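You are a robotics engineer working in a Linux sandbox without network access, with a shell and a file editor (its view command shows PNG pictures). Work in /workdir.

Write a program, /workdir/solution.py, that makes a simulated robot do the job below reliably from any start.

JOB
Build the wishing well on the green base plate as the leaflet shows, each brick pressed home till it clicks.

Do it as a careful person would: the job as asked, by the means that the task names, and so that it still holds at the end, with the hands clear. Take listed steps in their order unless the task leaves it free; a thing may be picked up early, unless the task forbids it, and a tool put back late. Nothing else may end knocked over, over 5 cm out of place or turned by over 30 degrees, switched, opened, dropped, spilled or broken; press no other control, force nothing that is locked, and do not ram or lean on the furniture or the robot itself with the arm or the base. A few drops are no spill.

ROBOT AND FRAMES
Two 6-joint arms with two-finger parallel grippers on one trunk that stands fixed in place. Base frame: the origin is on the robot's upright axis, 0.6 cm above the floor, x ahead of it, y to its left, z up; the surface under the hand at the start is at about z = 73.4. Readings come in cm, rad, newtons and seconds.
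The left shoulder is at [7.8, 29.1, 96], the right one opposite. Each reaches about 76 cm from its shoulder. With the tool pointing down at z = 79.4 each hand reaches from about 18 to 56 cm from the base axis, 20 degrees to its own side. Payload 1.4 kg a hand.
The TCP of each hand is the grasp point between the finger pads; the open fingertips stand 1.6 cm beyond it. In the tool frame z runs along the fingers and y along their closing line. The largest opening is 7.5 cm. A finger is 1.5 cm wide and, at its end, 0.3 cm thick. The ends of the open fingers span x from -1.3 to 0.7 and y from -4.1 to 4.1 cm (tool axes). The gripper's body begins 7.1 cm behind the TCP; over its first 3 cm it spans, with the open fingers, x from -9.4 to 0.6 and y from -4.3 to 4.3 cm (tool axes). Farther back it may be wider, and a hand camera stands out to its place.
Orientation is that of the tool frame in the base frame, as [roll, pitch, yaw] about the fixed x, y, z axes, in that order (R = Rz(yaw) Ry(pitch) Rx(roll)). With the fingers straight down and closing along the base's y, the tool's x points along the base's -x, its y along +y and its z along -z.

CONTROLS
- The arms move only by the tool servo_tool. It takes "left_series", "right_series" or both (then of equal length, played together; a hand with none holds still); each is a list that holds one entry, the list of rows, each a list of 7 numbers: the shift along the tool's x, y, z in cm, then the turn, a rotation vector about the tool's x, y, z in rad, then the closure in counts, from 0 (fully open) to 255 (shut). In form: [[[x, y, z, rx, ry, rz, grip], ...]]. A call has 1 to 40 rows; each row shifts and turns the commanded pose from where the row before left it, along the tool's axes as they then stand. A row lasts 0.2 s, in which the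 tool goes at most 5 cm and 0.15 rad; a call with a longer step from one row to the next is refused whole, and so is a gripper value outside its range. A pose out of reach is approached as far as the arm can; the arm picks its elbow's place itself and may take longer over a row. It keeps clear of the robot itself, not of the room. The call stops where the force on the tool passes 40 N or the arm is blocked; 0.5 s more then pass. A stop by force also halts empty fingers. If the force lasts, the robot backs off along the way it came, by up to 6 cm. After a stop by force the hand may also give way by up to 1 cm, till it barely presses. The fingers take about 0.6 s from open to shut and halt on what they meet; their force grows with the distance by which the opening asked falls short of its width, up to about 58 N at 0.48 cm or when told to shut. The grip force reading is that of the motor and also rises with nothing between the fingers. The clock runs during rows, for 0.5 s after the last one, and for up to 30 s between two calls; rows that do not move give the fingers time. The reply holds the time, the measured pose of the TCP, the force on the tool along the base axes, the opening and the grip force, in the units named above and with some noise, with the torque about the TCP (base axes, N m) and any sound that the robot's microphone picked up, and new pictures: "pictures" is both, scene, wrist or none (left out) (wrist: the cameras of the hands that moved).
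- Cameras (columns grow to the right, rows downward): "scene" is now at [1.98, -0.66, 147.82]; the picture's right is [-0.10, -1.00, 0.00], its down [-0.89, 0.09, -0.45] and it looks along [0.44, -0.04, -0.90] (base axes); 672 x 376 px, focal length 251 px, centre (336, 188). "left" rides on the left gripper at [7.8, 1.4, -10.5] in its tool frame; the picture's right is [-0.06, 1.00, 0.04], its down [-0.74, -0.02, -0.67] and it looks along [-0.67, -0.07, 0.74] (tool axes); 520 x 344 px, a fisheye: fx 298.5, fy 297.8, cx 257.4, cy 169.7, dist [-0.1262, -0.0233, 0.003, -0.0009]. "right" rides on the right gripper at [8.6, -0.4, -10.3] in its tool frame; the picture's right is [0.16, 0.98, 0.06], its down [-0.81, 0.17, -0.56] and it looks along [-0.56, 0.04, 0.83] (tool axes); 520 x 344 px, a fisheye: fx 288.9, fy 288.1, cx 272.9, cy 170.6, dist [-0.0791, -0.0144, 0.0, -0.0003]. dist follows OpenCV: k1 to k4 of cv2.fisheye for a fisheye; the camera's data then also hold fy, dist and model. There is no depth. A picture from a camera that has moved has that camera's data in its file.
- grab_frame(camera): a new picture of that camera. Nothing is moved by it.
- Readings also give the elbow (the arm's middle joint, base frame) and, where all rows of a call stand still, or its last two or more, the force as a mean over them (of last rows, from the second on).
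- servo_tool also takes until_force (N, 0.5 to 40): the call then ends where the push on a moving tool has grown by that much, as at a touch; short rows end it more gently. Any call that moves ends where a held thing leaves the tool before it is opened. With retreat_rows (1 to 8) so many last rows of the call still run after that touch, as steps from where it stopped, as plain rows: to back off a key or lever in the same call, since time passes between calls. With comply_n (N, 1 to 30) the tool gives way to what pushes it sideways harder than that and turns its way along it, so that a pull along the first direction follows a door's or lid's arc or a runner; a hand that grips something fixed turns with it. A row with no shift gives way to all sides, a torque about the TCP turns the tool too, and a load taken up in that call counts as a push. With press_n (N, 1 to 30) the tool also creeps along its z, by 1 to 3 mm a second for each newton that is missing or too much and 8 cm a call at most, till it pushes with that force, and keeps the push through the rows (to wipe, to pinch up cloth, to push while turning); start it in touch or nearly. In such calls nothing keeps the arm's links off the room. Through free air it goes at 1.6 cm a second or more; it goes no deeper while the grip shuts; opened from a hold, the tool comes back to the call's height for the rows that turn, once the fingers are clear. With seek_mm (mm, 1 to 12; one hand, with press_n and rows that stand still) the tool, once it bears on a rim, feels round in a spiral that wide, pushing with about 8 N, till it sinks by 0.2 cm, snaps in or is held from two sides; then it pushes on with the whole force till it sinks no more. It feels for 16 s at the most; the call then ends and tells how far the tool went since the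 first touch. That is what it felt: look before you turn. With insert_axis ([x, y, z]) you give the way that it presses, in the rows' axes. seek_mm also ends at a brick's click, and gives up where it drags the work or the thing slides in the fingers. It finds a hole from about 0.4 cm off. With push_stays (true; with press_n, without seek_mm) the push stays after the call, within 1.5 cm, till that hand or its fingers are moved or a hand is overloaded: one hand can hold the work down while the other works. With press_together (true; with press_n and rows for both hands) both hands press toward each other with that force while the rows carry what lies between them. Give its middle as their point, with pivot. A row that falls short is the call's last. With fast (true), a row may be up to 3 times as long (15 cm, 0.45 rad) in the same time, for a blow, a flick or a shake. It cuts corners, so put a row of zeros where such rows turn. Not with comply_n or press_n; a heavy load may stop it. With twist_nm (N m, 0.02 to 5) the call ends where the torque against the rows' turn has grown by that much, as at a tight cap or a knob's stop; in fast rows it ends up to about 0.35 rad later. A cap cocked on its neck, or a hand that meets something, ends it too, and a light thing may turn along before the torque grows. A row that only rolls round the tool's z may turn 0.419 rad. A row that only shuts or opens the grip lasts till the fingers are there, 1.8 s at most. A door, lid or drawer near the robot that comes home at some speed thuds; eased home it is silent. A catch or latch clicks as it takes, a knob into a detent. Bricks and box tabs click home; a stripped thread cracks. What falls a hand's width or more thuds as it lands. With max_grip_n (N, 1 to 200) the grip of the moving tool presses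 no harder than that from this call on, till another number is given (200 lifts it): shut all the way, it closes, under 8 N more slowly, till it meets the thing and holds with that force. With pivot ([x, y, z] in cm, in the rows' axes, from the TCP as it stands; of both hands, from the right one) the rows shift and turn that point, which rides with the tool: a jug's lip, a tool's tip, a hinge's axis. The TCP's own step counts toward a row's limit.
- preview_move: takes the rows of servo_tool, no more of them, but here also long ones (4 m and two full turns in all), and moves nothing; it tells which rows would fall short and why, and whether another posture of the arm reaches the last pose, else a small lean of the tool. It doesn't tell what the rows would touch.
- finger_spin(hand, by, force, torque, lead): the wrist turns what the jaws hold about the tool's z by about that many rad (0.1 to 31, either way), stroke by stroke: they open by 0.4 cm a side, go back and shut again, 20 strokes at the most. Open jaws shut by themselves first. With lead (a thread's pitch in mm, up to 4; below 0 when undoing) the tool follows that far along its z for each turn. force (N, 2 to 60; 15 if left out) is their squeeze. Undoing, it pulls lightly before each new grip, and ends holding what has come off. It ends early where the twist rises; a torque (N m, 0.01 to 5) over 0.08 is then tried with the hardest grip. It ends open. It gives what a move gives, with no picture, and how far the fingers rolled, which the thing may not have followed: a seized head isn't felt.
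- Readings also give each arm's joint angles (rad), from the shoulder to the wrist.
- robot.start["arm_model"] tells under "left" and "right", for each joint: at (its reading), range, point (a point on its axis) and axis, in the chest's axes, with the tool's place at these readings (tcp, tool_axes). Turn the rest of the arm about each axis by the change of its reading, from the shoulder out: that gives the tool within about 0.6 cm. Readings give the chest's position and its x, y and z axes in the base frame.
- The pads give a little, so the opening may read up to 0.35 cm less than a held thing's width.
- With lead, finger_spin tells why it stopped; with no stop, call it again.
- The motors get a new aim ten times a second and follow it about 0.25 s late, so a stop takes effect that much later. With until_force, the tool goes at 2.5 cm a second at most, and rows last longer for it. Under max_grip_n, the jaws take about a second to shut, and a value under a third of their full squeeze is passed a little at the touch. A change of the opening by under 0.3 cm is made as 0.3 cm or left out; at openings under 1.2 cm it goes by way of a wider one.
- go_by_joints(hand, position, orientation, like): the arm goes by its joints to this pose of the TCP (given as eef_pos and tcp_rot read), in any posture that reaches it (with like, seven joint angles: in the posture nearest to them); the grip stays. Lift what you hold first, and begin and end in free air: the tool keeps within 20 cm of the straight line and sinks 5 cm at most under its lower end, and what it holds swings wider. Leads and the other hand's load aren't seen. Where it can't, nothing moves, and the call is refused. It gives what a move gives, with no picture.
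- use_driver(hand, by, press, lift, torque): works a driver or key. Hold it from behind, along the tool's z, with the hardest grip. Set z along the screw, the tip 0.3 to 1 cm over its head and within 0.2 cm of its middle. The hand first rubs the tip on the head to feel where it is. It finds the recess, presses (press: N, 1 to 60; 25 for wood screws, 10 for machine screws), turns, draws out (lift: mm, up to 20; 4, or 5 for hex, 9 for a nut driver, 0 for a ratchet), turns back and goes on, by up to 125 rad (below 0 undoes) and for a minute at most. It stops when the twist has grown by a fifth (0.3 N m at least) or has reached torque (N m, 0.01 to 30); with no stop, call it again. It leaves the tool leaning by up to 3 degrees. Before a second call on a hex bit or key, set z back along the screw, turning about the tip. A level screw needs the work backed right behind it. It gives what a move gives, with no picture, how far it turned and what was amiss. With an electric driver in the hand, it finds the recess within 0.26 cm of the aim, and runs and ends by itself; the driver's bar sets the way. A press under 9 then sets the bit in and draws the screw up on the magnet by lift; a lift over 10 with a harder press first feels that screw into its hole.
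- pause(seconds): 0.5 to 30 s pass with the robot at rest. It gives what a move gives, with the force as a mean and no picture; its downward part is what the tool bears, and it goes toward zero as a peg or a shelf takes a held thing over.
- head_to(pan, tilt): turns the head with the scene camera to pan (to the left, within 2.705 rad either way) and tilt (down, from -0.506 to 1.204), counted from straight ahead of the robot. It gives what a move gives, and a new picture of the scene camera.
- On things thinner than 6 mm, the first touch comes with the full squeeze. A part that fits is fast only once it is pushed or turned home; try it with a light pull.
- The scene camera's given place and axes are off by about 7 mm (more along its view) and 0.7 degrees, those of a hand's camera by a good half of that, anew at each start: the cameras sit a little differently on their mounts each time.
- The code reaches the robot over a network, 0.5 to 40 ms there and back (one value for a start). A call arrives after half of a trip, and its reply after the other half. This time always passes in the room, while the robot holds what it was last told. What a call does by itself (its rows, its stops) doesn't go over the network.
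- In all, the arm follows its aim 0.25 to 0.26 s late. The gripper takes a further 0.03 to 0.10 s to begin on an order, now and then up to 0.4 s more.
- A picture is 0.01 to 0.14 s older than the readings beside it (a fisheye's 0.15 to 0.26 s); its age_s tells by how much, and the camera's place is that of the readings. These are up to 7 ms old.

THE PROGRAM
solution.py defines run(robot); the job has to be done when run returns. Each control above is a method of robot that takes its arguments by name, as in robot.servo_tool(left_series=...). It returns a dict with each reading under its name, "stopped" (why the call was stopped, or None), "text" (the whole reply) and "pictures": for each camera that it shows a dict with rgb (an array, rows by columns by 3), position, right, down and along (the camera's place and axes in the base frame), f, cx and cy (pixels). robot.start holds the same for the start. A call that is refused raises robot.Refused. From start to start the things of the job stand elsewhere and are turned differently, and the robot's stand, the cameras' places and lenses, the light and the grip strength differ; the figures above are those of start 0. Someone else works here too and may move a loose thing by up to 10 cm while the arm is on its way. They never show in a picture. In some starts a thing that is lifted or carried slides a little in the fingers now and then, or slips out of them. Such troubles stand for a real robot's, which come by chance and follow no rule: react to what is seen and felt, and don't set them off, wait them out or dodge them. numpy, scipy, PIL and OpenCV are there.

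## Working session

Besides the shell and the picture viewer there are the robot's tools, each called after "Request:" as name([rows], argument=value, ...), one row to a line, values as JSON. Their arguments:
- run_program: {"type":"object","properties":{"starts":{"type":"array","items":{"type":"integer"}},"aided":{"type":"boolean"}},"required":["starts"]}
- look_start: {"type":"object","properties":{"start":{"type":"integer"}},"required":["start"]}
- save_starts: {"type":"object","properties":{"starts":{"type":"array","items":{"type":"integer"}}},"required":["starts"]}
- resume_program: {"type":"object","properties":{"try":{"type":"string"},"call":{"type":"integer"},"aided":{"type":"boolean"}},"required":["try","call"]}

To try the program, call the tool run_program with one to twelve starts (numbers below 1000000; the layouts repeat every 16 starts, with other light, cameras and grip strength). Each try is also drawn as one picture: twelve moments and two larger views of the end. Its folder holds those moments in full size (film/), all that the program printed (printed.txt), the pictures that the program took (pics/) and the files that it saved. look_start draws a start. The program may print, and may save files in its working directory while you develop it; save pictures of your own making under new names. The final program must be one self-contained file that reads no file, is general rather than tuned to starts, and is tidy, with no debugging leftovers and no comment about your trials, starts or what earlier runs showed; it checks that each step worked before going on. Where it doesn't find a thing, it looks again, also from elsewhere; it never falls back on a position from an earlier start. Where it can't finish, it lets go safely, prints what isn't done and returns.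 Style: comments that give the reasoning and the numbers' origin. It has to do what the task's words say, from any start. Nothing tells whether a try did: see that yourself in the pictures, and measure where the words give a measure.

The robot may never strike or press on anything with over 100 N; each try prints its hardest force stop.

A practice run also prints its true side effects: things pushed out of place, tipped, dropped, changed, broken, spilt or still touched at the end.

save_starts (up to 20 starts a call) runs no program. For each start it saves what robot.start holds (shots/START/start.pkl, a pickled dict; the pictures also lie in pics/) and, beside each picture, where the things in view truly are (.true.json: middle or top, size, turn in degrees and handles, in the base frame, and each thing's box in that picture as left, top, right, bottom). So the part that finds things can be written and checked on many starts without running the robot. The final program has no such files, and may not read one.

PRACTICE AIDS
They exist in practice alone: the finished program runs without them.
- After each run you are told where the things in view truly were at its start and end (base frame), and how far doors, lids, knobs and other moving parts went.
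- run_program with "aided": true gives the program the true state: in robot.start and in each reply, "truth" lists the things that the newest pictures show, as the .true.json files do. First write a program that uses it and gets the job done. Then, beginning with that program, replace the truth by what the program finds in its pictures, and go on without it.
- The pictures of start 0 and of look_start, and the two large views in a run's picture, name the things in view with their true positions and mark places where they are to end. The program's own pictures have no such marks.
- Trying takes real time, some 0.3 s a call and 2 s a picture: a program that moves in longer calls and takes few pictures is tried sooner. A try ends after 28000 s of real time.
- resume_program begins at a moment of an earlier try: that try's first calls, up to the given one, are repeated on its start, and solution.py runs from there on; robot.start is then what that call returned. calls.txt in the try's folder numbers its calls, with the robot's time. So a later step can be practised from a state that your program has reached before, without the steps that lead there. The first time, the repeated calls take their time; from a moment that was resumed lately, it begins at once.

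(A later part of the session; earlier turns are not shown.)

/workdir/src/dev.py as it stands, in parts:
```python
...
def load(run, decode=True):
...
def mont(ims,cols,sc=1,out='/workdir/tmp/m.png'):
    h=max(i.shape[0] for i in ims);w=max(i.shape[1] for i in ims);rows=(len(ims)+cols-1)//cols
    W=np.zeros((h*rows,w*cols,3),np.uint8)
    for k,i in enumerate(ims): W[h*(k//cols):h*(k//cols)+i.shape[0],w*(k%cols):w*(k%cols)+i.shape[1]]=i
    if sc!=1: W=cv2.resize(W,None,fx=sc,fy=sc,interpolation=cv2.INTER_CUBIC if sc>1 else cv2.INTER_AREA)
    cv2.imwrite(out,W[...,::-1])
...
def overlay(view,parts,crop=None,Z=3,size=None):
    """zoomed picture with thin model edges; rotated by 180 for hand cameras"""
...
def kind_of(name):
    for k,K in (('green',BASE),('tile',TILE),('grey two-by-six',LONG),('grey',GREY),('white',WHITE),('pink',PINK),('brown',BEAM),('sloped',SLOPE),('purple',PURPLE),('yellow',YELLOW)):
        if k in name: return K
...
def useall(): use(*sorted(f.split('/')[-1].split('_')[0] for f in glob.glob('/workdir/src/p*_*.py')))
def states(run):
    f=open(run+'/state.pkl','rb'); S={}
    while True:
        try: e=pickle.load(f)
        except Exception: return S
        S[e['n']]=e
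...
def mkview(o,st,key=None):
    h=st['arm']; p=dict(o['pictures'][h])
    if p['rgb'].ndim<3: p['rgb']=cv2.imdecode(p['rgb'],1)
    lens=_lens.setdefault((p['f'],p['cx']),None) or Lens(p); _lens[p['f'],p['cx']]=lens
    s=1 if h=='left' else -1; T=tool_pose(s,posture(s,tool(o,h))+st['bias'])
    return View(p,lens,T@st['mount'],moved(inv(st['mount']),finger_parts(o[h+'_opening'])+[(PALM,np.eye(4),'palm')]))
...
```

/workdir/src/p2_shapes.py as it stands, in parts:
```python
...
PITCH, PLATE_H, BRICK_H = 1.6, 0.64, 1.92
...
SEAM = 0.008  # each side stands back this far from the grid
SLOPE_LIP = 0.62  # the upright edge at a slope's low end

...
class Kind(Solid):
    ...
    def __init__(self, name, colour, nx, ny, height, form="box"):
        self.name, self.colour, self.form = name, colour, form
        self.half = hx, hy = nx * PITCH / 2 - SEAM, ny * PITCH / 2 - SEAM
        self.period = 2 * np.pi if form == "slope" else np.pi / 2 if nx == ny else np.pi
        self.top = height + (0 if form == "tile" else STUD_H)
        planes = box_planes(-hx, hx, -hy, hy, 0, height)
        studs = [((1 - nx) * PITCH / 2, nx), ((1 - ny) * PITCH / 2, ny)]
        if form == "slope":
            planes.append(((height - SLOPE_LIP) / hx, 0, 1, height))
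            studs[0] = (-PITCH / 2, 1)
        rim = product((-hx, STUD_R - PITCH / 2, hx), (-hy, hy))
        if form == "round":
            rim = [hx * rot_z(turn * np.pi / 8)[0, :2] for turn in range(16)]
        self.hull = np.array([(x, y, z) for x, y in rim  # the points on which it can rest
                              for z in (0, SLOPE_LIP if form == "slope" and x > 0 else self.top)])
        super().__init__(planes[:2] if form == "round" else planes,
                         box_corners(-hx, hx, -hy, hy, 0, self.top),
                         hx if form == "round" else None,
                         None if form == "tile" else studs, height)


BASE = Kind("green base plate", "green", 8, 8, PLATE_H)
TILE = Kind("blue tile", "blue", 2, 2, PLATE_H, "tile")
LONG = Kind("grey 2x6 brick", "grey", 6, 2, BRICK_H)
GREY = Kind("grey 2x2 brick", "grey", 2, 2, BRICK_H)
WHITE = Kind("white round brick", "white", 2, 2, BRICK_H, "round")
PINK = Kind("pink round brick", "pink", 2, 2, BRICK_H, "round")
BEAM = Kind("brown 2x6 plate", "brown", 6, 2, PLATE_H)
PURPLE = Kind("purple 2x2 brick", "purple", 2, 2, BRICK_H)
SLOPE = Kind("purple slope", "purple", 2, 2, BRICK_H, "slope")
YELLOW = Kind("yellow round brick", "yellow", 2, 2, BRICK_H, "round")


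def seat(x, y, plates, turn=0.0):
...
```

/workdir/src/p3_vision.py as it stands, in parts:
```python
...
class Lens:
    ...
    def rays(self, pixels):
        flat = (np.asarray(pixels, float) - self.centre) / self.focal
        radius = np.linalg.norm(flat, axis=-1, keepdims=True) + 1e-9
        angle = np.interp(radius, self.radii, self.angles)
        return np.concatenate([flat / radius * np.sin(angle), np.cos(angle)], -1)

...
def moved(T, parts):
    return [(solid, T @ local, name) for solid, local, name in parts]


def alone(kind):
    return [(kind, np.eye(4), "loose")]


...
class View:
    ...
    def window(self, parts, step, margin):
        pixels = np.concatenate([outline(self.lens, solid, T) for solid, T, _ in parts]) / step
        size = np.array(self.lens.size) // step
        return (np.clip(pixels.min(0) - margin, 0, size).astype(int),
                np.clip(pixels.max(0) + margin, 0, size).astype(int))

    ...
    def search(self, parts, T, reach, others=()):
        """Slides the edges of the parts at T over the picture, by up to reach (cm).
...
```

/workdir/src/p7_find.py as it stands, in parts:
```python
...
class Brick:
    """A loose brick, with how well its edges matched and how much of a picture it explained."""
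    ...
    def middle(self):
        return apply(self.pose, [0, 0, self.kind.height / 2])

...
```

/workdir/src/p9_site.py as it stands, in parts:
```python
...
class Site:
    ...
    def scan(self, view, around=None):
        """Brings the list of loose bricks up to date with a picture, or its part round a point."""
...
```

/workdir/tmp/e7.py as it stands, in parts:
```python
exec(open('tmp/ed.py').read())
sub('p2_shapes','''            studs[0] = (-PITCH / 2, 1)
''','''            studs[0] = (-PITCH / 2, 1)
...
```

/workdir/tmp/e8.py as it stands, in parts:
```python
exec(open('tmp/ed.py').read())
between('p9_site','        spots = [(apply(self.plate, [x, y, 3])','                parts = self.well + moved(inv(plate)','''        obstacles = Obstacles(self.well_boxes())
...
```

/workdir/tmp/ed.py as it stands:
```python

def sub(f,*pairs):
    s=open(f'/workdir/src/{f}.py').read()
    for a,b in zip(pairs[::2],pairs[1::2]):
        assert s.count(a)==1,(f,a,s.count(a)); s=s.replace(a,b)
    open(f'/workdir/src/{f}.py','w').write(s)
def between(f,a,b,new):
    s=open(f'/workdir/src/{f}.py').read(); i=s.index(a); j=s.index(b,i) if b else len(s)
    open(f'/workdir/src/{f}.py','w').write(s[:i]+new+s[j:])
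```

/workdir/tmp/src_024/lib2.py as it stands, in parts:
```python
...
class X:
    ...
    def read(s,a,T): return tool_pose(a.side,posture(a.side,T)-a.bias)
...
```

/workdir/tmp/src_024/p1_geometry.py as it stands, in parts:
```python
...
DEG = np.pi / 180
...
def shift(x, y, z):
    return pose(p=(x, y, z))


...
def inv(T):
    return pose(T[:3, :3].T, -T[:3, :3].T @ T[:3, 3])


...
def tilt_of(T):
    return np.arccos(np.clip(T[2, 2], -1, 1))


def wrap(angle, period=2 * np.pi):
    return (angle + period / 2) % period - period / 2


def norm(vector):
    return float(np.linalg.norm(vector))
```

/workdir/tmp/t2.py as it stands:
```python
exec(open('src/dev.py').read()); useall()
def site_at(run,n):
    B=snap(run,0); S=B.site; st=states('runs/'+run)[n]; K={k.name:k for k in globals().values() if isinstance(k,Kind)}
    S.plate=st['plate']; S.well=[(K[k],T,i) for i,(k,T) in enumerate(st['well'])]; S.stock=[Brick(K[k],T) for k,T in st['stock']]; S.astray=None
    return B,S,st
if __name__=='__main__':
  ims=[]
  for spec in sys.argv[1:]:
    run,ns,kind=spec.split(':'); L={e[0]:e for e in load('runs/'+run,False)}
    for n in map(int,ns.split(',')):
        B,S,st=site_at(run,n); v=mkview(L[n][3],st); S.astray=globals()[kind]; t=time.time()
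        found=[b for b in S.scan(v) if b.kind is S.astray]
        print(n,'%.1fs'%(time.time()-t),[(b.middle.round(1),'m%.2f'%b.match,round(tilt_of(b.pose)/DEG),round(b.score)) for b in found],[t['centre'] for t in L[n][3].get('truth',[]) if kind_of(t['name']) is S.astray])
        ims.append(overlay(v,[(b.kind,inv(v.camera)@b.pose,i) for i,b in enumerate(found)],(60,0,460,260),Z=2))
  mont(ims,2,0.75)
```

Request:
run_program(starts=[16,22,28,18], aided=true)

```text
start 16: the program ran to its end; ended at 1051 s after 429 calls; force stops 0; side effects: none; picture: runs/025_start16/film.png
truly, at the start (base frame, cm): green base plate middle [39.9, -12.0, 74.4], turned 104.0 degrees; blue two-by-two building tile middle [46.9, -25.9, 74.2], turned 93.0 degrees; grey two-by-six brick middle [39.0, -46.3, 75.1], turned 16.0 degrees; grey two-by-six brick middle [39.0, 10.8, 75.1], turned -143.0 degrees; grey two-by-two brick middle [52.5, -23.0, 75.1], turned 155.0 degrees; grey two-by-two brick middle [42.6, 7.0, 75.1], turned 121.0 degrees; white round brick middle [49.4, -3.3, 75.1], turned -71.0 degrees; white round brick middle [23.6, 13.5, 74.6], turned 141.0 degrees; pink round brick middle [53.5, -30.9, 75.1], turned 161.0 degrees; pink round brick middle [31.0, 20.2, 75.1], turned 69.0 degrees; brown two-by-six building plate middle [34.7, -25.7, 74.4], turned 142.0 degrees; purple two-by-two brick middle [49.1, 11.2, 75.1], turned -43.0 degrees; purple two-by-two sloped brick middle [35.6, 0.2, 75.1], turned 19.0 degrees; purple two-by-two sloped brick middle [50.8, 17.6, 75.1], turned -24.0 degrees; purple two-by-two sloped brick middle [24.1, 26.2, 74.6], turned 130.0 degrees; purple two-by-two sloped brick middle [43.8, 31.9, 74.6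], turned -135.0 degrees
truly, at the end (base frame, cm): green base plate middle [39.9, -12.1, 74.4], turned 104.0 degrees; grey two-by-six brick middle [32.1, -33.4, 75.6], turned -9.0 degrees; grey two-by-six brick middle [39.0, 10.8, 75.1], turned -143.0 degrees; grey two-by-two brick middle [42.6, 7.0, 75.1], turned 121.0 degrees; white round brick middle [49.3, 1.9, 75.1], turned 13.0 degrees; pink round brick middle [31.0, 20.2, 75.1], turned 69.0 degrees; brown two-by-six building plate middle [34.7, -25.7, 74.4], turned 142.0 degrees; purple two-by-two brick middle [39.7, 2.1, 75.1], turned -44.0 degrees; purple two-by-two sloped brick middle [53.8, -28.3, 75.8], turned -77.0 degrees; purple two-by-two sloped brick middle [50.8, 17.6, 75.1], turned -24.0 degrees; purple two-by-two sloped brick middle [24.1, 26.2, 74.6], turned 130.0 degrees; purple two-by-two sloped brick middle [48.9, -22.1, 75.1], turned -170.0 degrees; yellow round brick middle [48.8, -43.1, 75.1], turned 73.0 degrees; activity tray middle [42.4, -12.9, 74.0], turned -89.0 degrees; leaflet middle [68.9, -6.8, 86.7], turned -94.0 degrees

start 22: the program ran to its end; ended at 1151 s after 430 calls; force stops 0; side effects: none; picture: runs/025_start22/film.png
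truly, at the start (base frame, cm): green base plate middle [44.6, -6.3, 75.0], turned 110.0 degrees; blue two-by-two building tile middle [57.2, -10.5, 74.8], turned 21.0 degrees; grey two-by-six brick middle [56.7, -33.0, 75.7], turned -130.0 degrees; grey two-by-six brick middle [40.9, 20.1, 75.7], turned 20.0 degrees; grey two-by-two brick middle [59.9, -22.7, 75.7], turned -137.0 degrees; grey two-by-two brick middle [48.1, -35.8, 75.7], turned -26.0 degrees; white round brick middle [27.7, 21.2, 75.2], turned 102.0 degrees; white round brick middle [28.8, 15.1, 75.2], turned -105.0 degrees; pink round brick middle [54.2, 20.6, 75.7], turned -154.0 degrees; pink round brick middle [38.3, 9.3, 75.7], turned 120.0 degrees; brown two-by-six building plate middle [41.0, -26.4, 75.0], turned -81.0 degrees; purple two-by-two brick middle [39.9, 27.7, 75.7], turned -87.0 degrees; purple two-by-two sloped brick middle [56.0, 11.8, 75.7], turned -157.0 degrees; purple two-by-two sloped brick middle [49.7, -18.8, 75.7], turned 13.0 degrees; purple two-by-two sloped brick middle [57.6, 5.7, 75.7], turned -27.0 degrees; purple two-by-two sloped brick middle [30.9, 37.2, 75.2], turned 39.0 degrees
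truly, at the end (base frame, cm): green base plate middle [44.6, -6.3, 75.0], turned 110.0 degrees; blue two-by-two building tile middle [57.2, -10.5, 74.8], turned 21.0 degrees; grey two-by-six brick middle [56.7, -33.0, 75.7], turned -130.0 degrees; grey two-by-six brick middle [41.1, 20.1, 75.7], turned 20.0 degrees; grey two-by-two brick middle [46.2, -35.3, 75.7], turned 172.0 degrees; grey two-by-two brick middle [43.7, -40.9, 75.7], turned 58.0 degrees; white round brick middle [49.5, 10.1, 75.7], turned 156.0 degrees; white round brick middle [47.9, -19.0, 75.7], turned -9.0 degrees; pink round brick middle [54.2, 20.6, 75.7], turned -154.0 degrees; pink round brick middle [38.3, 9.3, 75.7], turned 120.0 degrees; brown two-by-six building plate middle [41.0, -26.4, 75.0], turned -81.0 degrees; purple two-by-two brick middle [42.5, -17.4, 75.7], turned -99.0 degrees; purple two-by-two sloped brick middle [43.8, -3.5, 76.7], turned 112.0 degrees; purple two-by-two sloped brick middle [59.0, -17.5, 75.7], turned 37.0 degrees; purple two-by-two sloped brick middle [57.6, 5.7, 75.7], turned -27.0 degrees; yellow round brick middle [47.0, -26.3, 75.7], turned -176.0 degrees

start 28: the program ran to its end; ended at 1267 s after 448 calls; force stops 0; side effects: none; picture: runs/025_start28/film.png
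truly, at the start (base frame, cm): green base plate middle [37.8, -7.3, 74.8], turned 25.0 degrees; blue two-by-two building tile middle [49.1, -18.6, 74.6], turned -161.0 degrees; grey two-by-six brick middle [27.7, -34.8, 75.4], turned 82.0 degrees; grey two-by-six brick middle [47.7, 19.6, 75.4], turned 108.0 degrees; grey two-by-two brick middle [52.5, 20.3, 75.4], turned -145.0 degrees; grey two-by-two brick middle [42.6, 11.3, 75.4], turned -48.0 degrees; white round brick middle [25.6, 23.1, 74.9], turned 50.0 degrees; white round brick middle [25.3, 14.9, 74.9], turned -24.0 degrees; pink round brick middle [49.7, -2.2, 75.4], turned -87.0 degrees; pink round brick middle [38.5, -23.3, 75.4], turned 177.0 degrees; brown two-by-six building plate middle [29.6, -23.1, 74.8], turned -103.0 degrees; purple two-by-two brick middle [27.7, 34.4, 74.9], turned 59.0 degrees; purple two-by-two sloped brick middle [37.7, 16.2, 75.4], turned -57.0 degrees; purple two-by-two sloped brick middle [34.7, 8.8, 75.4], turned -151.0 degrees; purple two-by-two sloped brick middle [39.9, -29.1, 75.4], turned -76.0 degrees; purple two-by-two sloped brick middle [33.4, -36.7, 75.4], turned 147.0 degrees
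truly, at the end (base frame, cm):

start 18: the program ran to its end; ended at 1121 s after 429 calls; force stops 0; side effects: none; picture: runs/025_start18/film.png
truly, at the start (base frame, cm): green base plate middle [45.6, -13.9, 74.4], turned 96.0 degrees; blue two-by-two building tile middle [58.5, -26.1, 74.2], turned -7.0 degrees; grey two-by-six brick middle [43.1, -48.4, 75.0], turned 13.0 degrees; grey two-by-six brick middle [32.5, 26.8, 74.5], turned 25.0 degrees; grey two-by-two brick middle [53.2, -34.7, 75.0], turned -34.0 degrees; grey two-by-two brick middle [30.7, -40.8, 74.5], turned 155.0 degrees; white round brick middle [45.6, 15.7, 75.0], turned 158.0 degrees; white round brick middle [30.3, 7.0, 74.5], turned 143.0 degrees; pink round brick middle [55.4, -2.4, 75.0], turned -137.0 degrees; pink round brick middle [56.2, 8.1, 75.0], turned 129.0 degrees; brown two-by-six building plate middle [37.2, -31.1, 74.4], turned 77.0 degrees; purple two-by-two brick middle [42.9, 7.3, 75.0], turned -55.0 degrees; purple two-by-two sloped brick middle [44.9, -29.8, 75.0], turned -86.0 degrees; purple two-by-two sloped brick middle [46.2, 0.2, 75.0], turned -46.0 degrees; purple two-by-two sloped brick middle [51.7, 20.6, 75.0], turned -31.0 degrees; purple two-by-two sloped brick middle [29.7, 19.6, 74.5], turned -153.0 degrees
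truly, at the end (base frame, cm): green base plate middle [45.5, -14.1, 74.4], turned 96.0 degrees; blue two-by-two building tile middle [51.1, -26.3, 74.2], turned 94.0 degrees; grey two-by-six brick middle [47.1, -16.3, 76.1], turned 7.0 degrees; grey two-by-six brick middle [32.5, 26.8, 74.5], turned 25.0 degrees; grey two-by-two brick middle [48.9, -35.4, 75.0], turned -7.0 degrees; grey two-by-two brick middle [49.5, -44.5, 75.0], turned 5.0 degrees; white round brick middle [40.8, -2.6, 75.0], turned 127.0 degrees; white round brick middle [35.9, 9.1, 75.4], turned 64.0 degrees; pink round brick middle [55.4, -2.4, 75.0], turned -137.0 degrees; pink round brick middle [56.2, 8.1, 75.0], turned 129.0 degrees; brown two-by-six building plate middle [37.2, -31.1, 74.4], turned 77.0 degrees; purple two-by-two brick middle [42.6, -35.2, 75.0], turned 82.0 degrees; purple two-by-two sloped brick middle [41.0, -41.2, 75.0], turned -108.0 degrees; purple two-by-two sloped brick middle [46.2, 0.2, 75.0], turned -46.0 degrees; purple two-by-two sloped brick middle [51.7, 20.6, 75.0], turned -31.0 degrees; purple two-by-two sloped brick middle [29.7, 19.6, 74.5], turned -153.0 degrees
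```

```bash
cd /workdir; for s in 16 22; do echo == $s; grep "HOOK\|DRILL\|TROUBLE\|sweep\|grasp\|set down" runs/025_start$s/exp.txt | awk '$1>36' | grep -v "TROUBLE hook" | sed 's/array//g; s/  */ /g' | cut -c1-110 | awk '/sweep.*\[\]$/ {printf "."; next} {print}'; done
```

```text
== 16
 38 grasp right 10 0 cost 0.3 seat
 51 HOOK drop tray grey 2x2 brick [ 7.65 -21.51 5.91]
 56 grasp right 10 0 cost 0.3 seat
 71 set down [-0.2 0.6 8.4| 0.0 -0.1 -0.0]
 74 DRILL ok grey 2x2 brick
 76 grasp right 10 0 cost 1.5 seat
 78 TROUBLE the yellow round brick has moved
 81 sweep [ 44. -36. 74.] 15 [(([ 47., -31., 74.]), 0.75, 0)]
 83 grasp right 10 0 cost 1.5 seat
 97 HOOK drop plate yellow round brick [-0.69 0.9 2.71]
102 sweep [ 40. -10. 74.] 14 [(([ 39., -11., 76.]), 0.83, 0)]
104 grasp right 10 0 cost 1.5 seat
121 set down [ 0.2 -0.2 -0.9|-0.1 -0.0 -0.1]
124 DRILL ok yellow round brick
126 grasp right 0 0 cost 5.5 seat
140 HOOK drop plate blue tile [-1.96 0.39 2.79]
145 sweep [ 38. -11. 74.] 14 [(([ 38., -11., 75.]), 0.9, 0)]
147 grasp right 0 0 cost 6.5 seat
165 set down [-0.7 0.7 -0.3| 0.1 0.4 0.1]
168 DRILL ok blue tile
170 grasp right 10 0 cost 5.2 seat
184 HOOK drop tray purple slope [ 7.55 -10.21 6.95]
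..193 sweep [ 50. -32. 74.] 15 [(([ 55., -27., 75.]), 0.55, 142)]
196 grasp left 20 0 cost 5.4 seat
214 set down [ 1.4 0.7 -1.5|-0.2 -0.1 -0.1]
217 DRILL ok purple slope
221 grasp right 15 0 cost 1.5 seat
236 HOOK drop tray white round brick [ 1.04 -33.35 4.72]
241 sweep [ 42. -44. 74.] 15 [(([ 45., -37., 76.]), 0.71, 176)]
243 grasp right 20 0 cost 2.6 seat
259 set down [-0.9 2.2 2.2| 0.6 0.2 -0.1]
262 DRILL ok white round brick
262 TROUBLE no hand gets at the seat
263 TROUBLE no hand gets at the seat
264 TROUBLE no hand gets at the seat
265 TROUBLE no hand gets at the seat
266 TROUBLE no hand gets at the seat
267 DRILL FAILED brown 2x6 plate no hand gets at the seat
271 grasp left 20 0 cost 5.3 seat
284 HOOK drop plate purple slope [2.29 2.64 2.93]
291 sweep [43. -9. 74.] 15 [(([43., -8., 76.]), 0.76, 1), (([50., 19., 75.]), 0.75, 135), (([ 55., -27., 75.])
293 sweep [ 40. -11. 74.] 15 [(([43., -8., 76.]), 0.7, 1), (([50., 19., 75.]), 0.55, 95)]
295 sweep [ 39. -11. 74.] 15 [(([43., -8., 76.]), 0.69, 1), (([50., 19., 75.]), 0.62, 101)]
297 sweep [ 50. -10. 74.] 15 [(([43., -8., 77.]), 0.78, 139), (([51., 19., 74.]), 0.8, 0), (([ 55., -27., 75.]
299 grasp right 55 0 cost 20.6 [41.23 -0.17 74.06]
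313 TROUBLE the fingers did not get hold of the purple slope
316 grasp right 0 0 cost 6.6 seat
334 set down [ 0.5 -0.1 -0.1| 0.1 -0.4 -0.0]
337 DRILL ok purple slope
340 grasp left 20 0 cost 1.9 seat
353 HOOK drop tray purple 2x2 brick [ 2.24 29.42 3.84]
358 sweep [43. 19. 74.] 15 [(([45., 20., 75.]), 0.78, 178)]
360 grasp left 140 0 cost 75.5 [44.26 21.18 75.64]
377 set down [-0.9 2.9 5.2| 1.3 -0.0 0.1]
382 sweep [44. 21. 74.] 15 [(([45., 21., 75.]), 0.85, 90)]
384 grasp left 75 0 cost 24.0 [39. 3.25 74.55]
400 set down [-0.1 -3.1 1.3|-0.7 0.0 -0.2]
405 sweep [39. 3. 74.] 15 [(([40., 3., 74.]), 0.74, 0)]
409 grasp right 10 0 cost 1.5 seat
426 set down [ 0.3 0.2 1.5| 0.0 0.0 -0.0]
429 DRILL ok purple 2x2 brick
== 22
 48 HOOK drop tray yellow round brick [ 5.28 24.66 3.93]
 53 sweep [50. 18. 74.] 15 [(([49., 12., 76.]), 0.91, 177)]
 55 grasp left 135 0 cost 71.3 [43.49 7.01 76.21]
 62 TROUBLE the fingers came down on something
 65 grasp left 135 0 cost 67.5 [43.49 7.01 76.21]
 85 set down [-0.6 -0.1 4.0|-0.8 -1.0 -0.0]
 90 sweep [43. 7. 74.] 16 [(([44., 7., 75.]), 0.87, 92)]
 92 grasp left 80 0 cost 27.1 [43.75 6.85 75.41]
113 set down [-0.6 -4.3 2.3|-1.3 -0.1 -0.1]
118 sweep [44. 7. 74.] 17 [(([43., 7., 75.]), 0.79, 0)]
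122 grasp right 15 0 cost 1.6 seat
141 set down [-0.7 0.6 -2.1| 0.1 -0.0 0.0]
144 DRILL ok yellow round brick
146 grasp right 10 0 cost 0.3 seat
161 HOOK drop tray grey 2x2 brick [ 0.78 -29.82 6.08]
166 sweep [ 45. -37. 74.] 17 [(([ 44., -41., 76.]), 0.77, 180)]
168 grasp right 20 0 cost 1.0 seat
187 set down [ 0.9 1.0 -0.4| 0.0 -0.2 0.0]
190 DRILL ok grey 2x2 brick
190 TROUBLE no hand gets at the seat
191 TROUBLE no hand gets at the seat
192 TROUBLE no hand gets at the seat
193 TROUBLE no hand gets at the seat
194 TROUBLE no hand gets at the seat
194 DRILL FAILED brown 2x6 plate no hand gets at the seat
197 grasp left 20 0 cost 1.9 seat
212 HOOK drop tray purple 2x2 brick [ 4.04 19.83 3.77]
217 sweep [49. 15. 74.] 18 [(([51., 16., 75.]), 0.77, 178), (([ 49., -16., 77.]), 0.57, 80)]
219 grasp left 150 0 cost 85.5 [43.54 6.98 76.69]
237 set down [ 1.6 1.0 7.3|-0.1 -1.7 -0.1]
242 TROUBLE the purple 2x2 brick is not where it was
246 grasp right 55 0 cost 17.5 [ 54.96 -22.59 74.81]
261 TROUBLE the fingers did not get hold of the purple 2x2 brick
264 TROUBLE the purple 2x2 brick is not where it was
267 sweep [ 50. -18. 74.] 17 [(([44., 6., 76.]), 0.73, 90)]
269 grasp right 115 0 cost 51.2 [43.62 5.87 75.89]
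290 set down [-1.1 0.5 2.1|-1.0 0.3 -0.0]
297 sweep [44. 6. 74.] 17 [(([45., 7., 76.]), 0.85, 90)]
299 grasp left 60 0 cost 16.1 [40.44 3.44 74.94]
318 set down [-0.4 -2.8 0.3|-0.7 -0.3 0.2]
323 sweep [40. 3. 74.] 18 [(([41., 3., 75.]), 0.75, 0), (([55., 6., 76.]), 0.61, 171)]
327 grasp right 10 0 cost 1.5 seat
345 set down [ 1.2 -0.8 -1.1|-0.1 -0.2 0.1]
348 DRILL ok purple 2x2 brick
350 grasp right 10 0 cost 1.5 seat
364 HOOK drop tray white round brick [ 8.4 -13.61 12.1 ]
369 sweep [ 52. -20. 74.] 17 [(([ 48., -19., 76.]), 0.78, 179)]
372 grasp left 20 0 cost 2.1 seat
389 set down [ 0.4 0.0 -1.7| 0.0 0.0 -0.1]
392 DRILL ok white round brick
394 grasp left 20 0 cost 5.5 seat
409 HOOK drop plate purple slope [-0.65 2.69 2.96]
416 sweep [44. -4. 74.] 18 [(([58., 6., 75.]), 0.59, 0), (([ 60., -18., 75.]), 0.75, 1), (([ 41., -15., 78.]),
418 sweep [45. -6. 74.] 18 [(([ 60., -18., 75.]), 0.73, 0)]
420 sweep [45. -6. 74.] 19 [(([ 60., -18., 75.]), 0.73, 0), (([ 57., -17., 77.]), 0.46, 82)]
422 sweep [57. -5. 74.] 18 [(([58., 6., 75.]), 0.75, 1), (([ 60., -18., 75.]), 0.75, 1)]
.427 sweep [43. 15. 74.] 18 [(([44., -3., 76.]), 0.66, 5)]
429 TROUBLE the purple slope is not where it was
```

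```bash
cd /workdir; for s in 28 18; do echo == $s; grep "HOOK\|DRILL\|TROUBLE\|sweep\|grasp\|set down" runs/025_start$s/exp.txt | awk '$1>36' | grep -v "TROUBLE hook\|gets at the seat" | sed 's/array//g; s/  */ /g; s/[()]//g' | cut -c1-100 | awk '/sweep.*\[\]$/ {printf "."; next} /set down/ {next} {print}'; done
```

```text
== 28
 37 grasp left 10 0 cost 1.5 seat
 50 HOOK drop tray yellow round brick [-1.94 29.71 6.19]
 55 sweep [36. 23. 74.] 16 [[38., 27., 74.], 0.89, 168]
 57 grasp left 140 0 cost 72.6 [37.35 24.68 76.15]
 78 sweep [37. 25. 74.] 16 [[37., 24., 76.], 0.8, 90]
 80 grasp left 60 0 cost 18.2 [37.92 24.58 74.7 ]
103 sweep [38. 25. 74.] 16 [[38., 25., 75.], 0.82, 0]
105 grasp left 10 0 cost 1.5 seat
127 DRILL ok yellow round brick
129 grasp left 10 0 cost 1.6 seat
142 HOOK drop tray purple 2x2 brick [-1.93 29.82 6.06]
147 sweep [36. 23. 74.] 16 [[34., 26., 76.], 0.89, 180]
149 grasp left 140 0 cost 74.9 [37.35 24.68 76.15]
172 sweep [37. 25. 74.] 16 [[38., 24., 76.], 0.81, 90]
174 grasp left 60 0 cost 18.5 [37.92 24.58 74.7 ]
197 sweep [38. 25. 74.] 16 [[39., 25., 75.], 0.78, 0]
199 grasp left 10 0 cost 1.5 seat
219 DRILL ok purple 2x2 brick
221 grasp left 10 0 cost 5.1 seat
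234 HOOK drop tray purple slope [-1.58 30.51 7.04]
239 sweep [37. 24. 74.] 16 [[41., 25., 74.], 0.87, 138, [38., 16., 75.], 0.73, 0]
242 grasp right 5 0 cost 5.4 seat
263 DRILL ok purple slope
265 grasp right 10 0 cost 1.4 seat
278 HOOK drop plate pink round brick [-0.81 0.56 2.94]
283 sweep [37. -7. 74.] 17 [[37., -7., 76.], 0.84, 0, [50., -3., 75.], 0.63, 0]
287 grasp left 10 0 cost 1.5 seat
310 DRILL ok pink round brick
312 grasp left 10 0 cost 5.2 seat
325 HOOK drop tray purple slope [ 0.54 14.21 11.19]
330 sweep [38. 7. 74.] 17 [[38., 16., 75.], 0.76, 0, [41., 26., 75.], 0.88, 139, [33., 16., 75.], 0.
333 grasp right 10 0 cost 5.4 seat
354 DRILL ok purple slope
358 grasp left 10 0 cost 0.4 seat
375 HOOK drop tray grey 2x2 brick [ 1.1 10.67 11.35]
380 grasp left 10 0 cost 0.3 seat
401 DRILL ok grey 2x2 brick
.406 sweep [38. -7. 74.] 17 [[48., 20., 75.], 0.71, 0]
408 sweep [36. -7. 74.] 18 [[48., 20., 75.], 0.62, 0]
411 sweep [38. 15. 74.] 19 [[48., 19., 75.], 0.63, 180, [51., 33., 76.], 0.4, 164]
..420 sweep [47. -8. 74.] 19 [[48., 20., 75.], 0.63, 0]
423 sweep [50. 13. 74.] 18 [[48., 19., 75.], 0.67, 0]
426 sweep [ 33. -28. 74.] 19 [[ 27., -35., 75.], 0.67, 0, [ 43., -58., 75.], 0.43, 157, [ 27., -42.,
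429 grasp left 10 0 cost 0.4 seat
445 HOOK drop tray grey 2x6 brick [ 6.04 16.45 6.47]
== 18
 39 grasp right 15 0 cost 1.6 seat
 52 HOOK drop tray purple 2x2 brick [ 0.57 -23.76 4.8 ]
 57 sweep [ 46. -38. 74.] 18 [[ 47., -34., 75.], 0.58, 0, [45., -3., 76.], 0.5, 177]
 59 grasp right 145 0 cost 78.5 [ 45.27 -36.21 75.93]
 82 TROUBLE the purple 2x2 brick is not where it was
........108 sweep [ 30. -14. 74.] 16 [[ 45., -35., 76.], 0.75, 94]
110 grasp right 75 0 cost 23.3 [ 41.61 -36.17 74.68]
135 grasp right 10 0 cost 1.5 seat
155 DRILL ok purple 2x2 brick
157 grasp right 10 0 cost 1.5 seat
170 HOOK drop plate yellow round brick [ 2.12 -0.8 2.71]
175 sweep [ 47. -16. 74.] 16 [[ 48., -16., 76.], 0.8, 1]
177 grasp right 10 0 cost 1.6 seat
197 DRILL ok yellow round brick
199 grasp right 10 0 cost 2.4 seat
211 HOOK drop plate grey 2x6 brick [ 1.65 -2.18 2.63]
.218 sweep [ 45. -15. 74.] 16 [[ 44., -17., 76.], 0.49, 0]
220 sweep [ 43. -14. 74.] 16 [[ 43., -17., 76.], 0.46, 0]
.224 sweep [ 30. -14. 74.] 17 [[20., 6., 76.], 0.67, 170]
227 grasp right 0 0 cost 6.3 seat
239 HOOK drop tray grey 2x2 brick [ 7.03 -30.52 9.89]
244 sweep [ 51. -45. 74.] 17 [[ 53., -36., 74.], 0.66, 0, [ 49., -46., 75.], 0.74, 180]
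246 grasp right 0 0 cost 6.4 seat
267 DRILL ok grey 2x2 brick
269 grasp right 10 0 cost 11.6 [ 52.37 -27.48 73.73]
292 grasp right 0 0 cost 5.9 seat
305 HOOK drop plate blue tile [3.17 2.47 3.24]
310 sweep [ 49. -13. 74.] 17 [[ 48., -13., 76.], 0.86, 128]
312 grasp right 125 0 cost 75.1 [40.62 -3.43 75.32]
334 sweep [41. -3. 74.] 17 [[42., -2., 74.], 0.92, 0]
336 grasp right 0 0 cost 5.8 seat
356 DRILL ok blue tile
362 grasp right 0 0 cost 6.2 seat
377 HOOK drop tray white round brick [-2.37 19.95 9.65]
384 sweep [42. 5. 74.] 17 [[36., 9., 75.], 0.84, 157, [46., 15., 74.], 0.58, 0]
386 grasp left 10 0 cost 10.6 [39. 2.8 73.73]
408 grasp right 0 0 cost 6.3 seat
429 DRILL ok white round brick
```

```bash
cd /workdir && export OMP_NUM_THREADS=1 OPENBLAS_NUM_THREADS=1; cat > tmp/near.py <<'E'
# crops round the stock brick nearest to the tool, in look pictures
exec(open('src/dev.py').read()); useall()
K={k.name:k for k in globals().values() if isinstance(k,Kind)}
ims=[]
for spec in sys.argv[1:]:
    run,ns=spec.split(':'); run=glob.glob('runs/'+run)[0]
    L={e[0]:e for e in load(run,False)}; S=states(run)
    for n in map(int,ns.split(',')):
        st=S[n]; v=mkview(L[n][3],st); tip=(v.camera@inv(st['mount']))[:3,3]
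        k,T=min(st['stock'],key=lambda e:norm(e[1][:3,3]-tip))
        lo,hi=v.window(moved(inv(v.camera)@T,alone(K[k])),1,15)
        im=overlay(v,[],crop=(*lo,*hi),size=(100,100)); cv2.putText(im,'%s:%d'%(run[-2:],n),(4,16),0,.5,(255,0,0)); ims.append(im)
mont(ims,4)
E
python tmp/near.py 025_start16:56,196,243,299,360,384 025_start22:55,92,168,246,269,372
```

```text
(no output)
```

View /workdir/tmp/m.png

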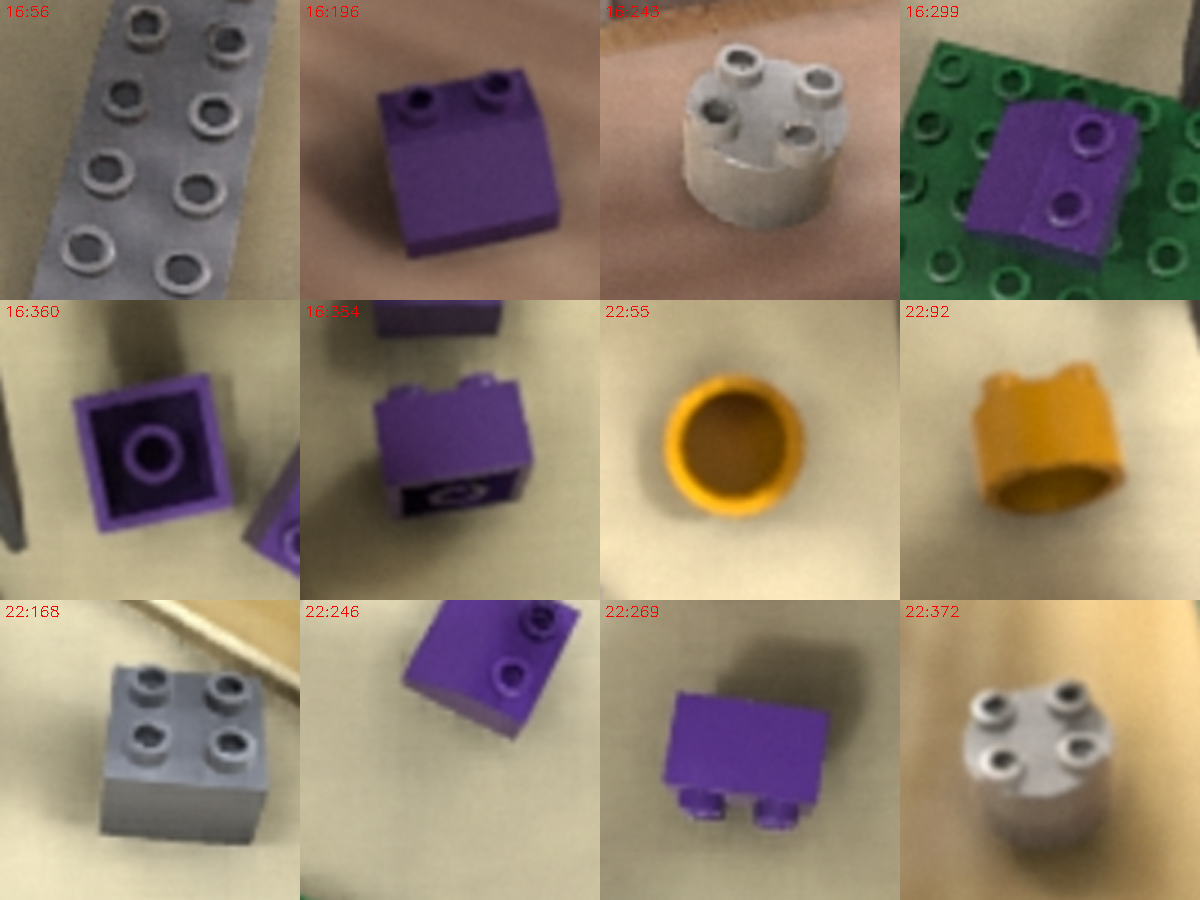

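```bash
cd /workdir && export OMP_NUM_THREADS=1 OPENBLAS_NUM_THREADS=1; cat > tmp/e9.py <<'E'
exec(open('tmp/ed.py').read())
sub('p2_shapes','''                         None if form == "tile" else studs, height)
''','''                         None if form == "tile" else studs, height)

    def cast(self, eye, rays):
        """Adds the underside's hollow (face 7), in which a square brick has a row of tubes."""
        near, face, shade = super().cast(eye, rays)
        if eye[2] < 0:
            under, (hx, hy) = np.flatnonzero((face == 1) & (near < np.inf)), self.half
            x, y = np.abs(eye[:2, None] + near[under] * rays[:2, under])
            hollow = np.hypot(x, y) < hx - WALL
            if not self.radius:
                tube = np.abs(np.hypot(wrap(x, PITCH), y) - 0.55) < 0.12
                hollow = (x < hx - WALL) & (y < hy - WALL) & ~(tube & (x < hx - PITCH / 2))
            face[under[hollow]] = 7
        return near, face, shade
''','''SLOPE_LIP = 0.62''','''WALL = 0.34
SLOPE_LIP = 0.62''')
E
python tmp/e9.py; cat > tmp/riv.py <<'E'
# cache all rival hypotheses of the looks of a run in which a kind was astray
__name__='x'; exec(open('tmp/t2.py').read()); _VERB=0
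import re
KN={k.name:k for k in globals().values() if isinstance(k,Kind)}
out=[]
for run in sys.argv[2:]:
    L={e[0]:e for e in load('runs/'+run,False)}; ST=states('runs/'+run)
    lines=open('runs/'+run+'/exp.txt').read().split('\n'); kind=None
    for l in lines:
        m=re.search(r'HOOK drop \w+ (.*?) \[',l)
        if m: kind=KN[m[1]]
        if 'DRILL' in l: kind=None
        w=l.split()
        if kind and len(w)>1 and w[1] in('sweep','hover'):
            n=int(w[0]); B,S,st=site_at(run,n); v=mkview(L[n][3],st); S.astray=kind
            tip=(v.camera@inv(st['mount']))[:3,3]-[0,0,5.5]; around=tip if w[1]=='hover' else None
            keep=[]; _w=winners
            def winners(r): keep.extend(r); return []
            S.scan(v,around); winners=_w
            out.append((run,n,w[1],kind.name,[(b.kind.name,b.pose,b.match,b.score) for b in keep],[(kind_of(t['name']).name,t['centre']) for t in L[n][3]['truth'] if kind_of(t['name'])]))
pickle.dump(out,open(sys.argv[1],'wb'))
E
(time python tmp/riv.py tmp/riv0.pkl 025_start16 025_start28) 2>&1 | tail -4 & (python tmp/riv.py tmp/riv1.pkl 025_start22 025_start18) 2>&1 | tail -3; wait
cat > tmp/riv2.py <<'E'
exec(open('src/dev.py').read()); useall()
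KN={k.name:k for k in globals().values() if isinstance(k,Kind)}
last=None
for f in sys.argv[1:]:
  for run,n,mode,kind,riv,tr in pickle.load(open(f,'rb')):
    if last!=(run,kind): print('\n'+run[-2:],kind[:8],end=': '); last=run,kind
    s=[]
    for b in winners([Brick(KN[k],T,m,sc) for k,T,m,sc in riv]):
        if b.kind.name!=kind: continue
        d,k=min([(norm((b.middle-c)[:2]),k) for k,c in tr if 'green' not in k],default=(9,''))
        s.append('%d,%d t%d m%d%s'%(*b.middle[:2].round(),tilt_of(b.pose)/DEG,b.match*100,'' if (k==kind and d<2.5) or 'yellow' in kind else '!'+(k[:8] if d<2.5 else 'PH')))
    print('%d%s[%s]'%(n,mode[0],'; '.join(s)),end=' ')
E
python tmp/riv2.py tmp/riv0.pkl tmp/riv1.pkl
```

```text
real	8m31.294s
user	7m52.342s
sys	0m0.336s
Still running in the background as job /tmp/bash_jobs.1000/39d7c3be2e9d (pid 7799).
```

```bash
cat /tmp/bash_jobs.1000/39d7c3be2e9d/stdout /tmp/bash_jobs.1000/39d7c3be2e9d/stderr
```

```text
real	8m31.294s
user	7m52.342s
sys	0m0.336s

16 grey 2x2: 56h[44,-45 t0 m53!PH] 
16 yellow r: 102s[39,-11 t0 m82] 104h[40,-11 t0 m78] 
16 blue til: 145s[38,-11 t0 m89] 147h[38,-11 t0 m89] 
16 purple s: 189s[] 191s[] 193s[55,-27 t13 m46] 196h[43,33 t0 m74] 
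16 white ro: 241s[45,-36 t179 m82] 243h[23,14 t0 m53] 
16 purple s: 291s[43,-8 t1 m76; 51,20 t139 m66; 55,-27 t0 m46] 293s[43,-8 t1 m69; 51,20 t139 m68] 295s[43,-8 t1 m69] 297s[51,19 t0 m79; 43,-8 t66 m63; 55,-27 t0 m50] 299h[43,-9 t96 m51] 316h[43,-8 t0 m67] 
16 purple 2: 358s[45,20 t178 m83] 360h[46,20 t175 m84] 382s[45,21 t90 m85] 384h[45,21 t90 m76] 405s[40,3 t0 m73; 48,18 t75 m54!purple s] 409h[40,3 t0 m79] 
28 yellow r: 55s[37,27 t178 m91] 57h[38,26 t173 m89] 78s[37,24 t90 m79] 80h[37,24 t90 m78] 103s[38,25 t0 m82] 105h[39,25 t0 m73] 
28 purple 2: 147s[34,26 t179 m91] 149h[34,26 t178 m92] 172s[38,24 t90 m80] 174h[38,24 t90 m75; 37,17 t92 m40!purple s] 197s[39,25 t0 m78] 199h[39,25 t0 m80] 
28 purple s: 239s[41,25 t140 m86; 38,16 t0 m73] 242h[33,-37 t0 m77; 40,-29 t0 m75] 
28 pink rou: 283s[37,-7 t0 m83; 50,-3 t0 m62] 287h[37,-7 t0 m73] 
28 purple s: 330s[38,16 t0 m75; 41,26 t140 m88; 33,16 t0 m71] 333h[40,-30 t0 m75] 
28 grey 2x2: 380h[43,11 t0 m65!PH] 
22 yellow r: 53s[49,12 t178 m91] 55h[49,12 t170 m92] 65h[49,12 t171 m92] 90s[44,7 t91 m86] 92h[44,7 t90 m87] 118s[43,7 t0 m78] 122h[43,7 t0 m70] 
22 grey 2x2: 166s[44,-41 t179 m84] 168h[60,-22 t0 m71; 59,-30 t0 m63!PH] 
22 purple 2: 217s[51,16 t178 m82] 219h[51,16 t177 m90; 56,12 t0 m62!purple s] 242h[] 246h[] 264h[] 267s[44,6 t89 m63] 269h[44,6 t90 m81] 297s[45,7 t90 m84] 299h[44,7 t93 m82] 323s[41,3 t0 m75; 55,6 t169 m48!purple s; 57,12 t87 m42!purple s] 327h[41,3 t0 m84] 
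22 white ro: 369s[48,-19 t179 m83] 372h[28,21 t0 m44] 
22 purple s: 416s[58,6 t0 m59; 60,-18 t0 m75; 41,-15 t86 m42!PH; 58,-16 t70 m46] 418s[60,-18 t0 m72] 420s[60,-18 t0 m72] 422s[58,6 t0 m75; 60,-18 t0 m74] 424s[] 427s[44,-3 t4 m65; 42,-16 t5 m57!purple 2] 429h[] 
18 purple 2: 57s[47,-34 t179 m80; 45,-3 t174 m43!PH] 59h[47,-34 t178 m83] 82h[] 87s[] 89s[] 92s[] 96s[] 98s[] 100s[] 103s[] 105s[31,19 t90 m56!purple s] 108s[45,-36 t93 m65] 110h[44,-31 t0 m69!purple s; 45,-36 t90 m77] 135h[44,-31 t0 m67!purple s; 42,-36 t0 m72] 
18 yellow r: 175s[48,-16 t0 m79] 177h[48,-16 t0 m80] 
18 grey 2x6: 216s[] 218s[44,-17 t0 m48!PH; 37,-30 t88 m51!brown 2x] 220s[43,-17 t0 m46!PH] 222s[] 224s[] 
18 grey 2x2: 244s[49,-46 t177 m84; 53,-36 t0 m65] 246h[53,-36 t0 m70] 
18 blue til: 310s[48,-13 t52 m85] 312h[49,-13 t51 m88] 334s[42,-2 t0 m91] 336h[42,-2 t0 m92] 
18 white ro: 384s[36,9 t153 m85; 46,15 t0 m57; 45,-17 t0 m40!grey 2x6] 386h[46,15 t0 m54] 408h[39,3 t0 m48] 
```

```bash
cd /workdir && export OMP_NUM_THREADS=1 OPENBLAS_NUM_THREADS=1; cat > tmp/riv3.py <<'E'
exec(open('src/dev.py').read()); useall()
KN={k.name:k for k in globals().values() if isinstance(k,Kind)}
D={(e[0][-2:],e[1]):e for f in('tmp/riv0.pkl','tmp/riv1.pkl') for e in pickle.load(open(f,'rb'))}
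ims=[]; LL={}
for spec in sys.argv[1:]:
    s,n,x,y=spec.split(':'); run,n,mode,kind,riv,tr=D[s,int(n)]; p=np.array([float(x),float(y)])
    if run not in LL: LL[run]={e[0]:e for e in load('runs/'+run,False)},states('runs/'+run)
    v=mkview(LL[run][0][n][3],LL[run][1][n])
    bs=sorted([b for b in [Brick(KN[k],T,m,sc) for k,T,m,sc in riv] if norm(b.middle[:2]-p)<4],key=lambda b:-b.score)
    print(spec,sorted({(round(b.score,1),b.kind.name[:9],round(tilt_of(b.pose)/DEG),round(b.match,2),round(b.bottom-LL[run][1][n]['plate'][2,3],1).item()) for b in bs},reverse=True)[:5])
    parts=moved(inv(v.camera)@(bs[0].pose if bs else shift(*p,75)),alone(bs[0].kind if bs else TILE))
    ims.append(overlay(v,parts,size=(100,100)))
mont(ims,4)
E
python tmp/riv3.py 22:219:56:12 18:110:44:-31 18:135:44:-31 16:291:51:20 16:297:43:-8 16:299:43:-9 22:429:44:-3 22:416:44:-3 18:218:45:-17 22:427:42:-16 16:193:55:-27 18:105:31:19
```

```text
22:219:56:12 [(np.float64(16.9), 'purple 2x', 0, 0.62, -0.4), (np.float64(14.6), 'purple 2x', 2, 0.63, -0.5), (np.float64(12.7), 'purple sl', 1, 0.6, 0.1), (np.float64(9.3), 'purple 2x', 178, 0.56, -0.9), (np.float64(5.7), 'purple 2x', 96, 0.51, -0.3)]
18:110:44:-31 [(np.float64(26.7), 'purple 2x', 0, 0.69, -0.2), (np.float64(21.7), 'purple 2x', 1, 0.67, -0.2), (np.float64(15.4), 'purple sl', 0, 0.59, -0.2), (np.float64(13.5), 'purple 2x', 179, 0.56, -0.6), (np.float64(7.7), 'purple 2x', 69, 0.54, -1.0)]
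18:135:44:-31 [(np.float64(24.5), 'purple 2x', 0, 0.68, -0.3), (np.float64(24.4), 'purple 2x', 0, 0.68, -0.3), (np.float64(19.2), 'purple sl', 1, 0.67, 0.4), (np.float64(18.0), 'purple 2x', 11, 0.65, -0.6), (np.float64(17.9), 'purple sl', 0, 0.65, 0.5)]
16:291:51:20 [(np.float64(6.3), 'purple sl', 139, 0.67, -0.9), (np.float64(5.5), 'purple 2x', 0, 0.56, -0.6), (np.float64(2.1), 'purple sl', 116, 0.44, -1.1), (np.float64(1.9), 'purple sl', 73, 0.42, -0.8)]
16:297:43:-8 [(12.9, 'purple sl', 66, 0.64, 0.7), (6.8, 'purple sl', 63, 0.48, 0.6), (6.7, 'purple sl', 63, 0.48, 0.5)]
16:299:43:-9 [(6.2, 'purple sl', 96, 0.52, 1.8)]
22:429:44:-3 []
22:416:44:-3 []
18:218:45:-17 [(6.6, 'grey 2x6 ', 0, 0.49, 1.4), (6.3, 'grey 2x6 ', 0, 0.49, 1.4), (5.8, 'grey 2x6 ', 86, 0.46, 0.7), (4.7, 'grey 2x6 ', 10, 0.42, 0.6)]
22:427:42:-16 [(4.2, 'purple sl', 5, 0.57, 0.5), (4.1, 'purple sl', 91, 0.58, 0.7), (4.1, 'purple sl', 89, 0.58, 0.7), (4.1, 'purple sl', 4, 0.57, 0.5), (3.9, 'purple sl', 0, 0.55, 0.8)]
16:193:55:-27 [(np.float64(6.7), 'pink roun', 0, 0.58, -0.2), (np.float64(4.4), 'purple sl', 13, 0.47, 0.8), (np.float64(4.3), 'purple sl', 149, 0.43, 0.2), (np.float64(2.6), 'purple sl', 0, 0.4, 1.2)]
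18:105:31:19 [(np.float64(4.5), 'purple 2x', 90, 0.56, -1.1), (np.float64(4.3), 'purple 2x', 90, 0.56, -1.2), (np.float64(4.3), 'purple 2x', 90, 0.55, -1.1), (np.float64(3.2), 'purple 2x', 167, 0.45, -1.0)]
```

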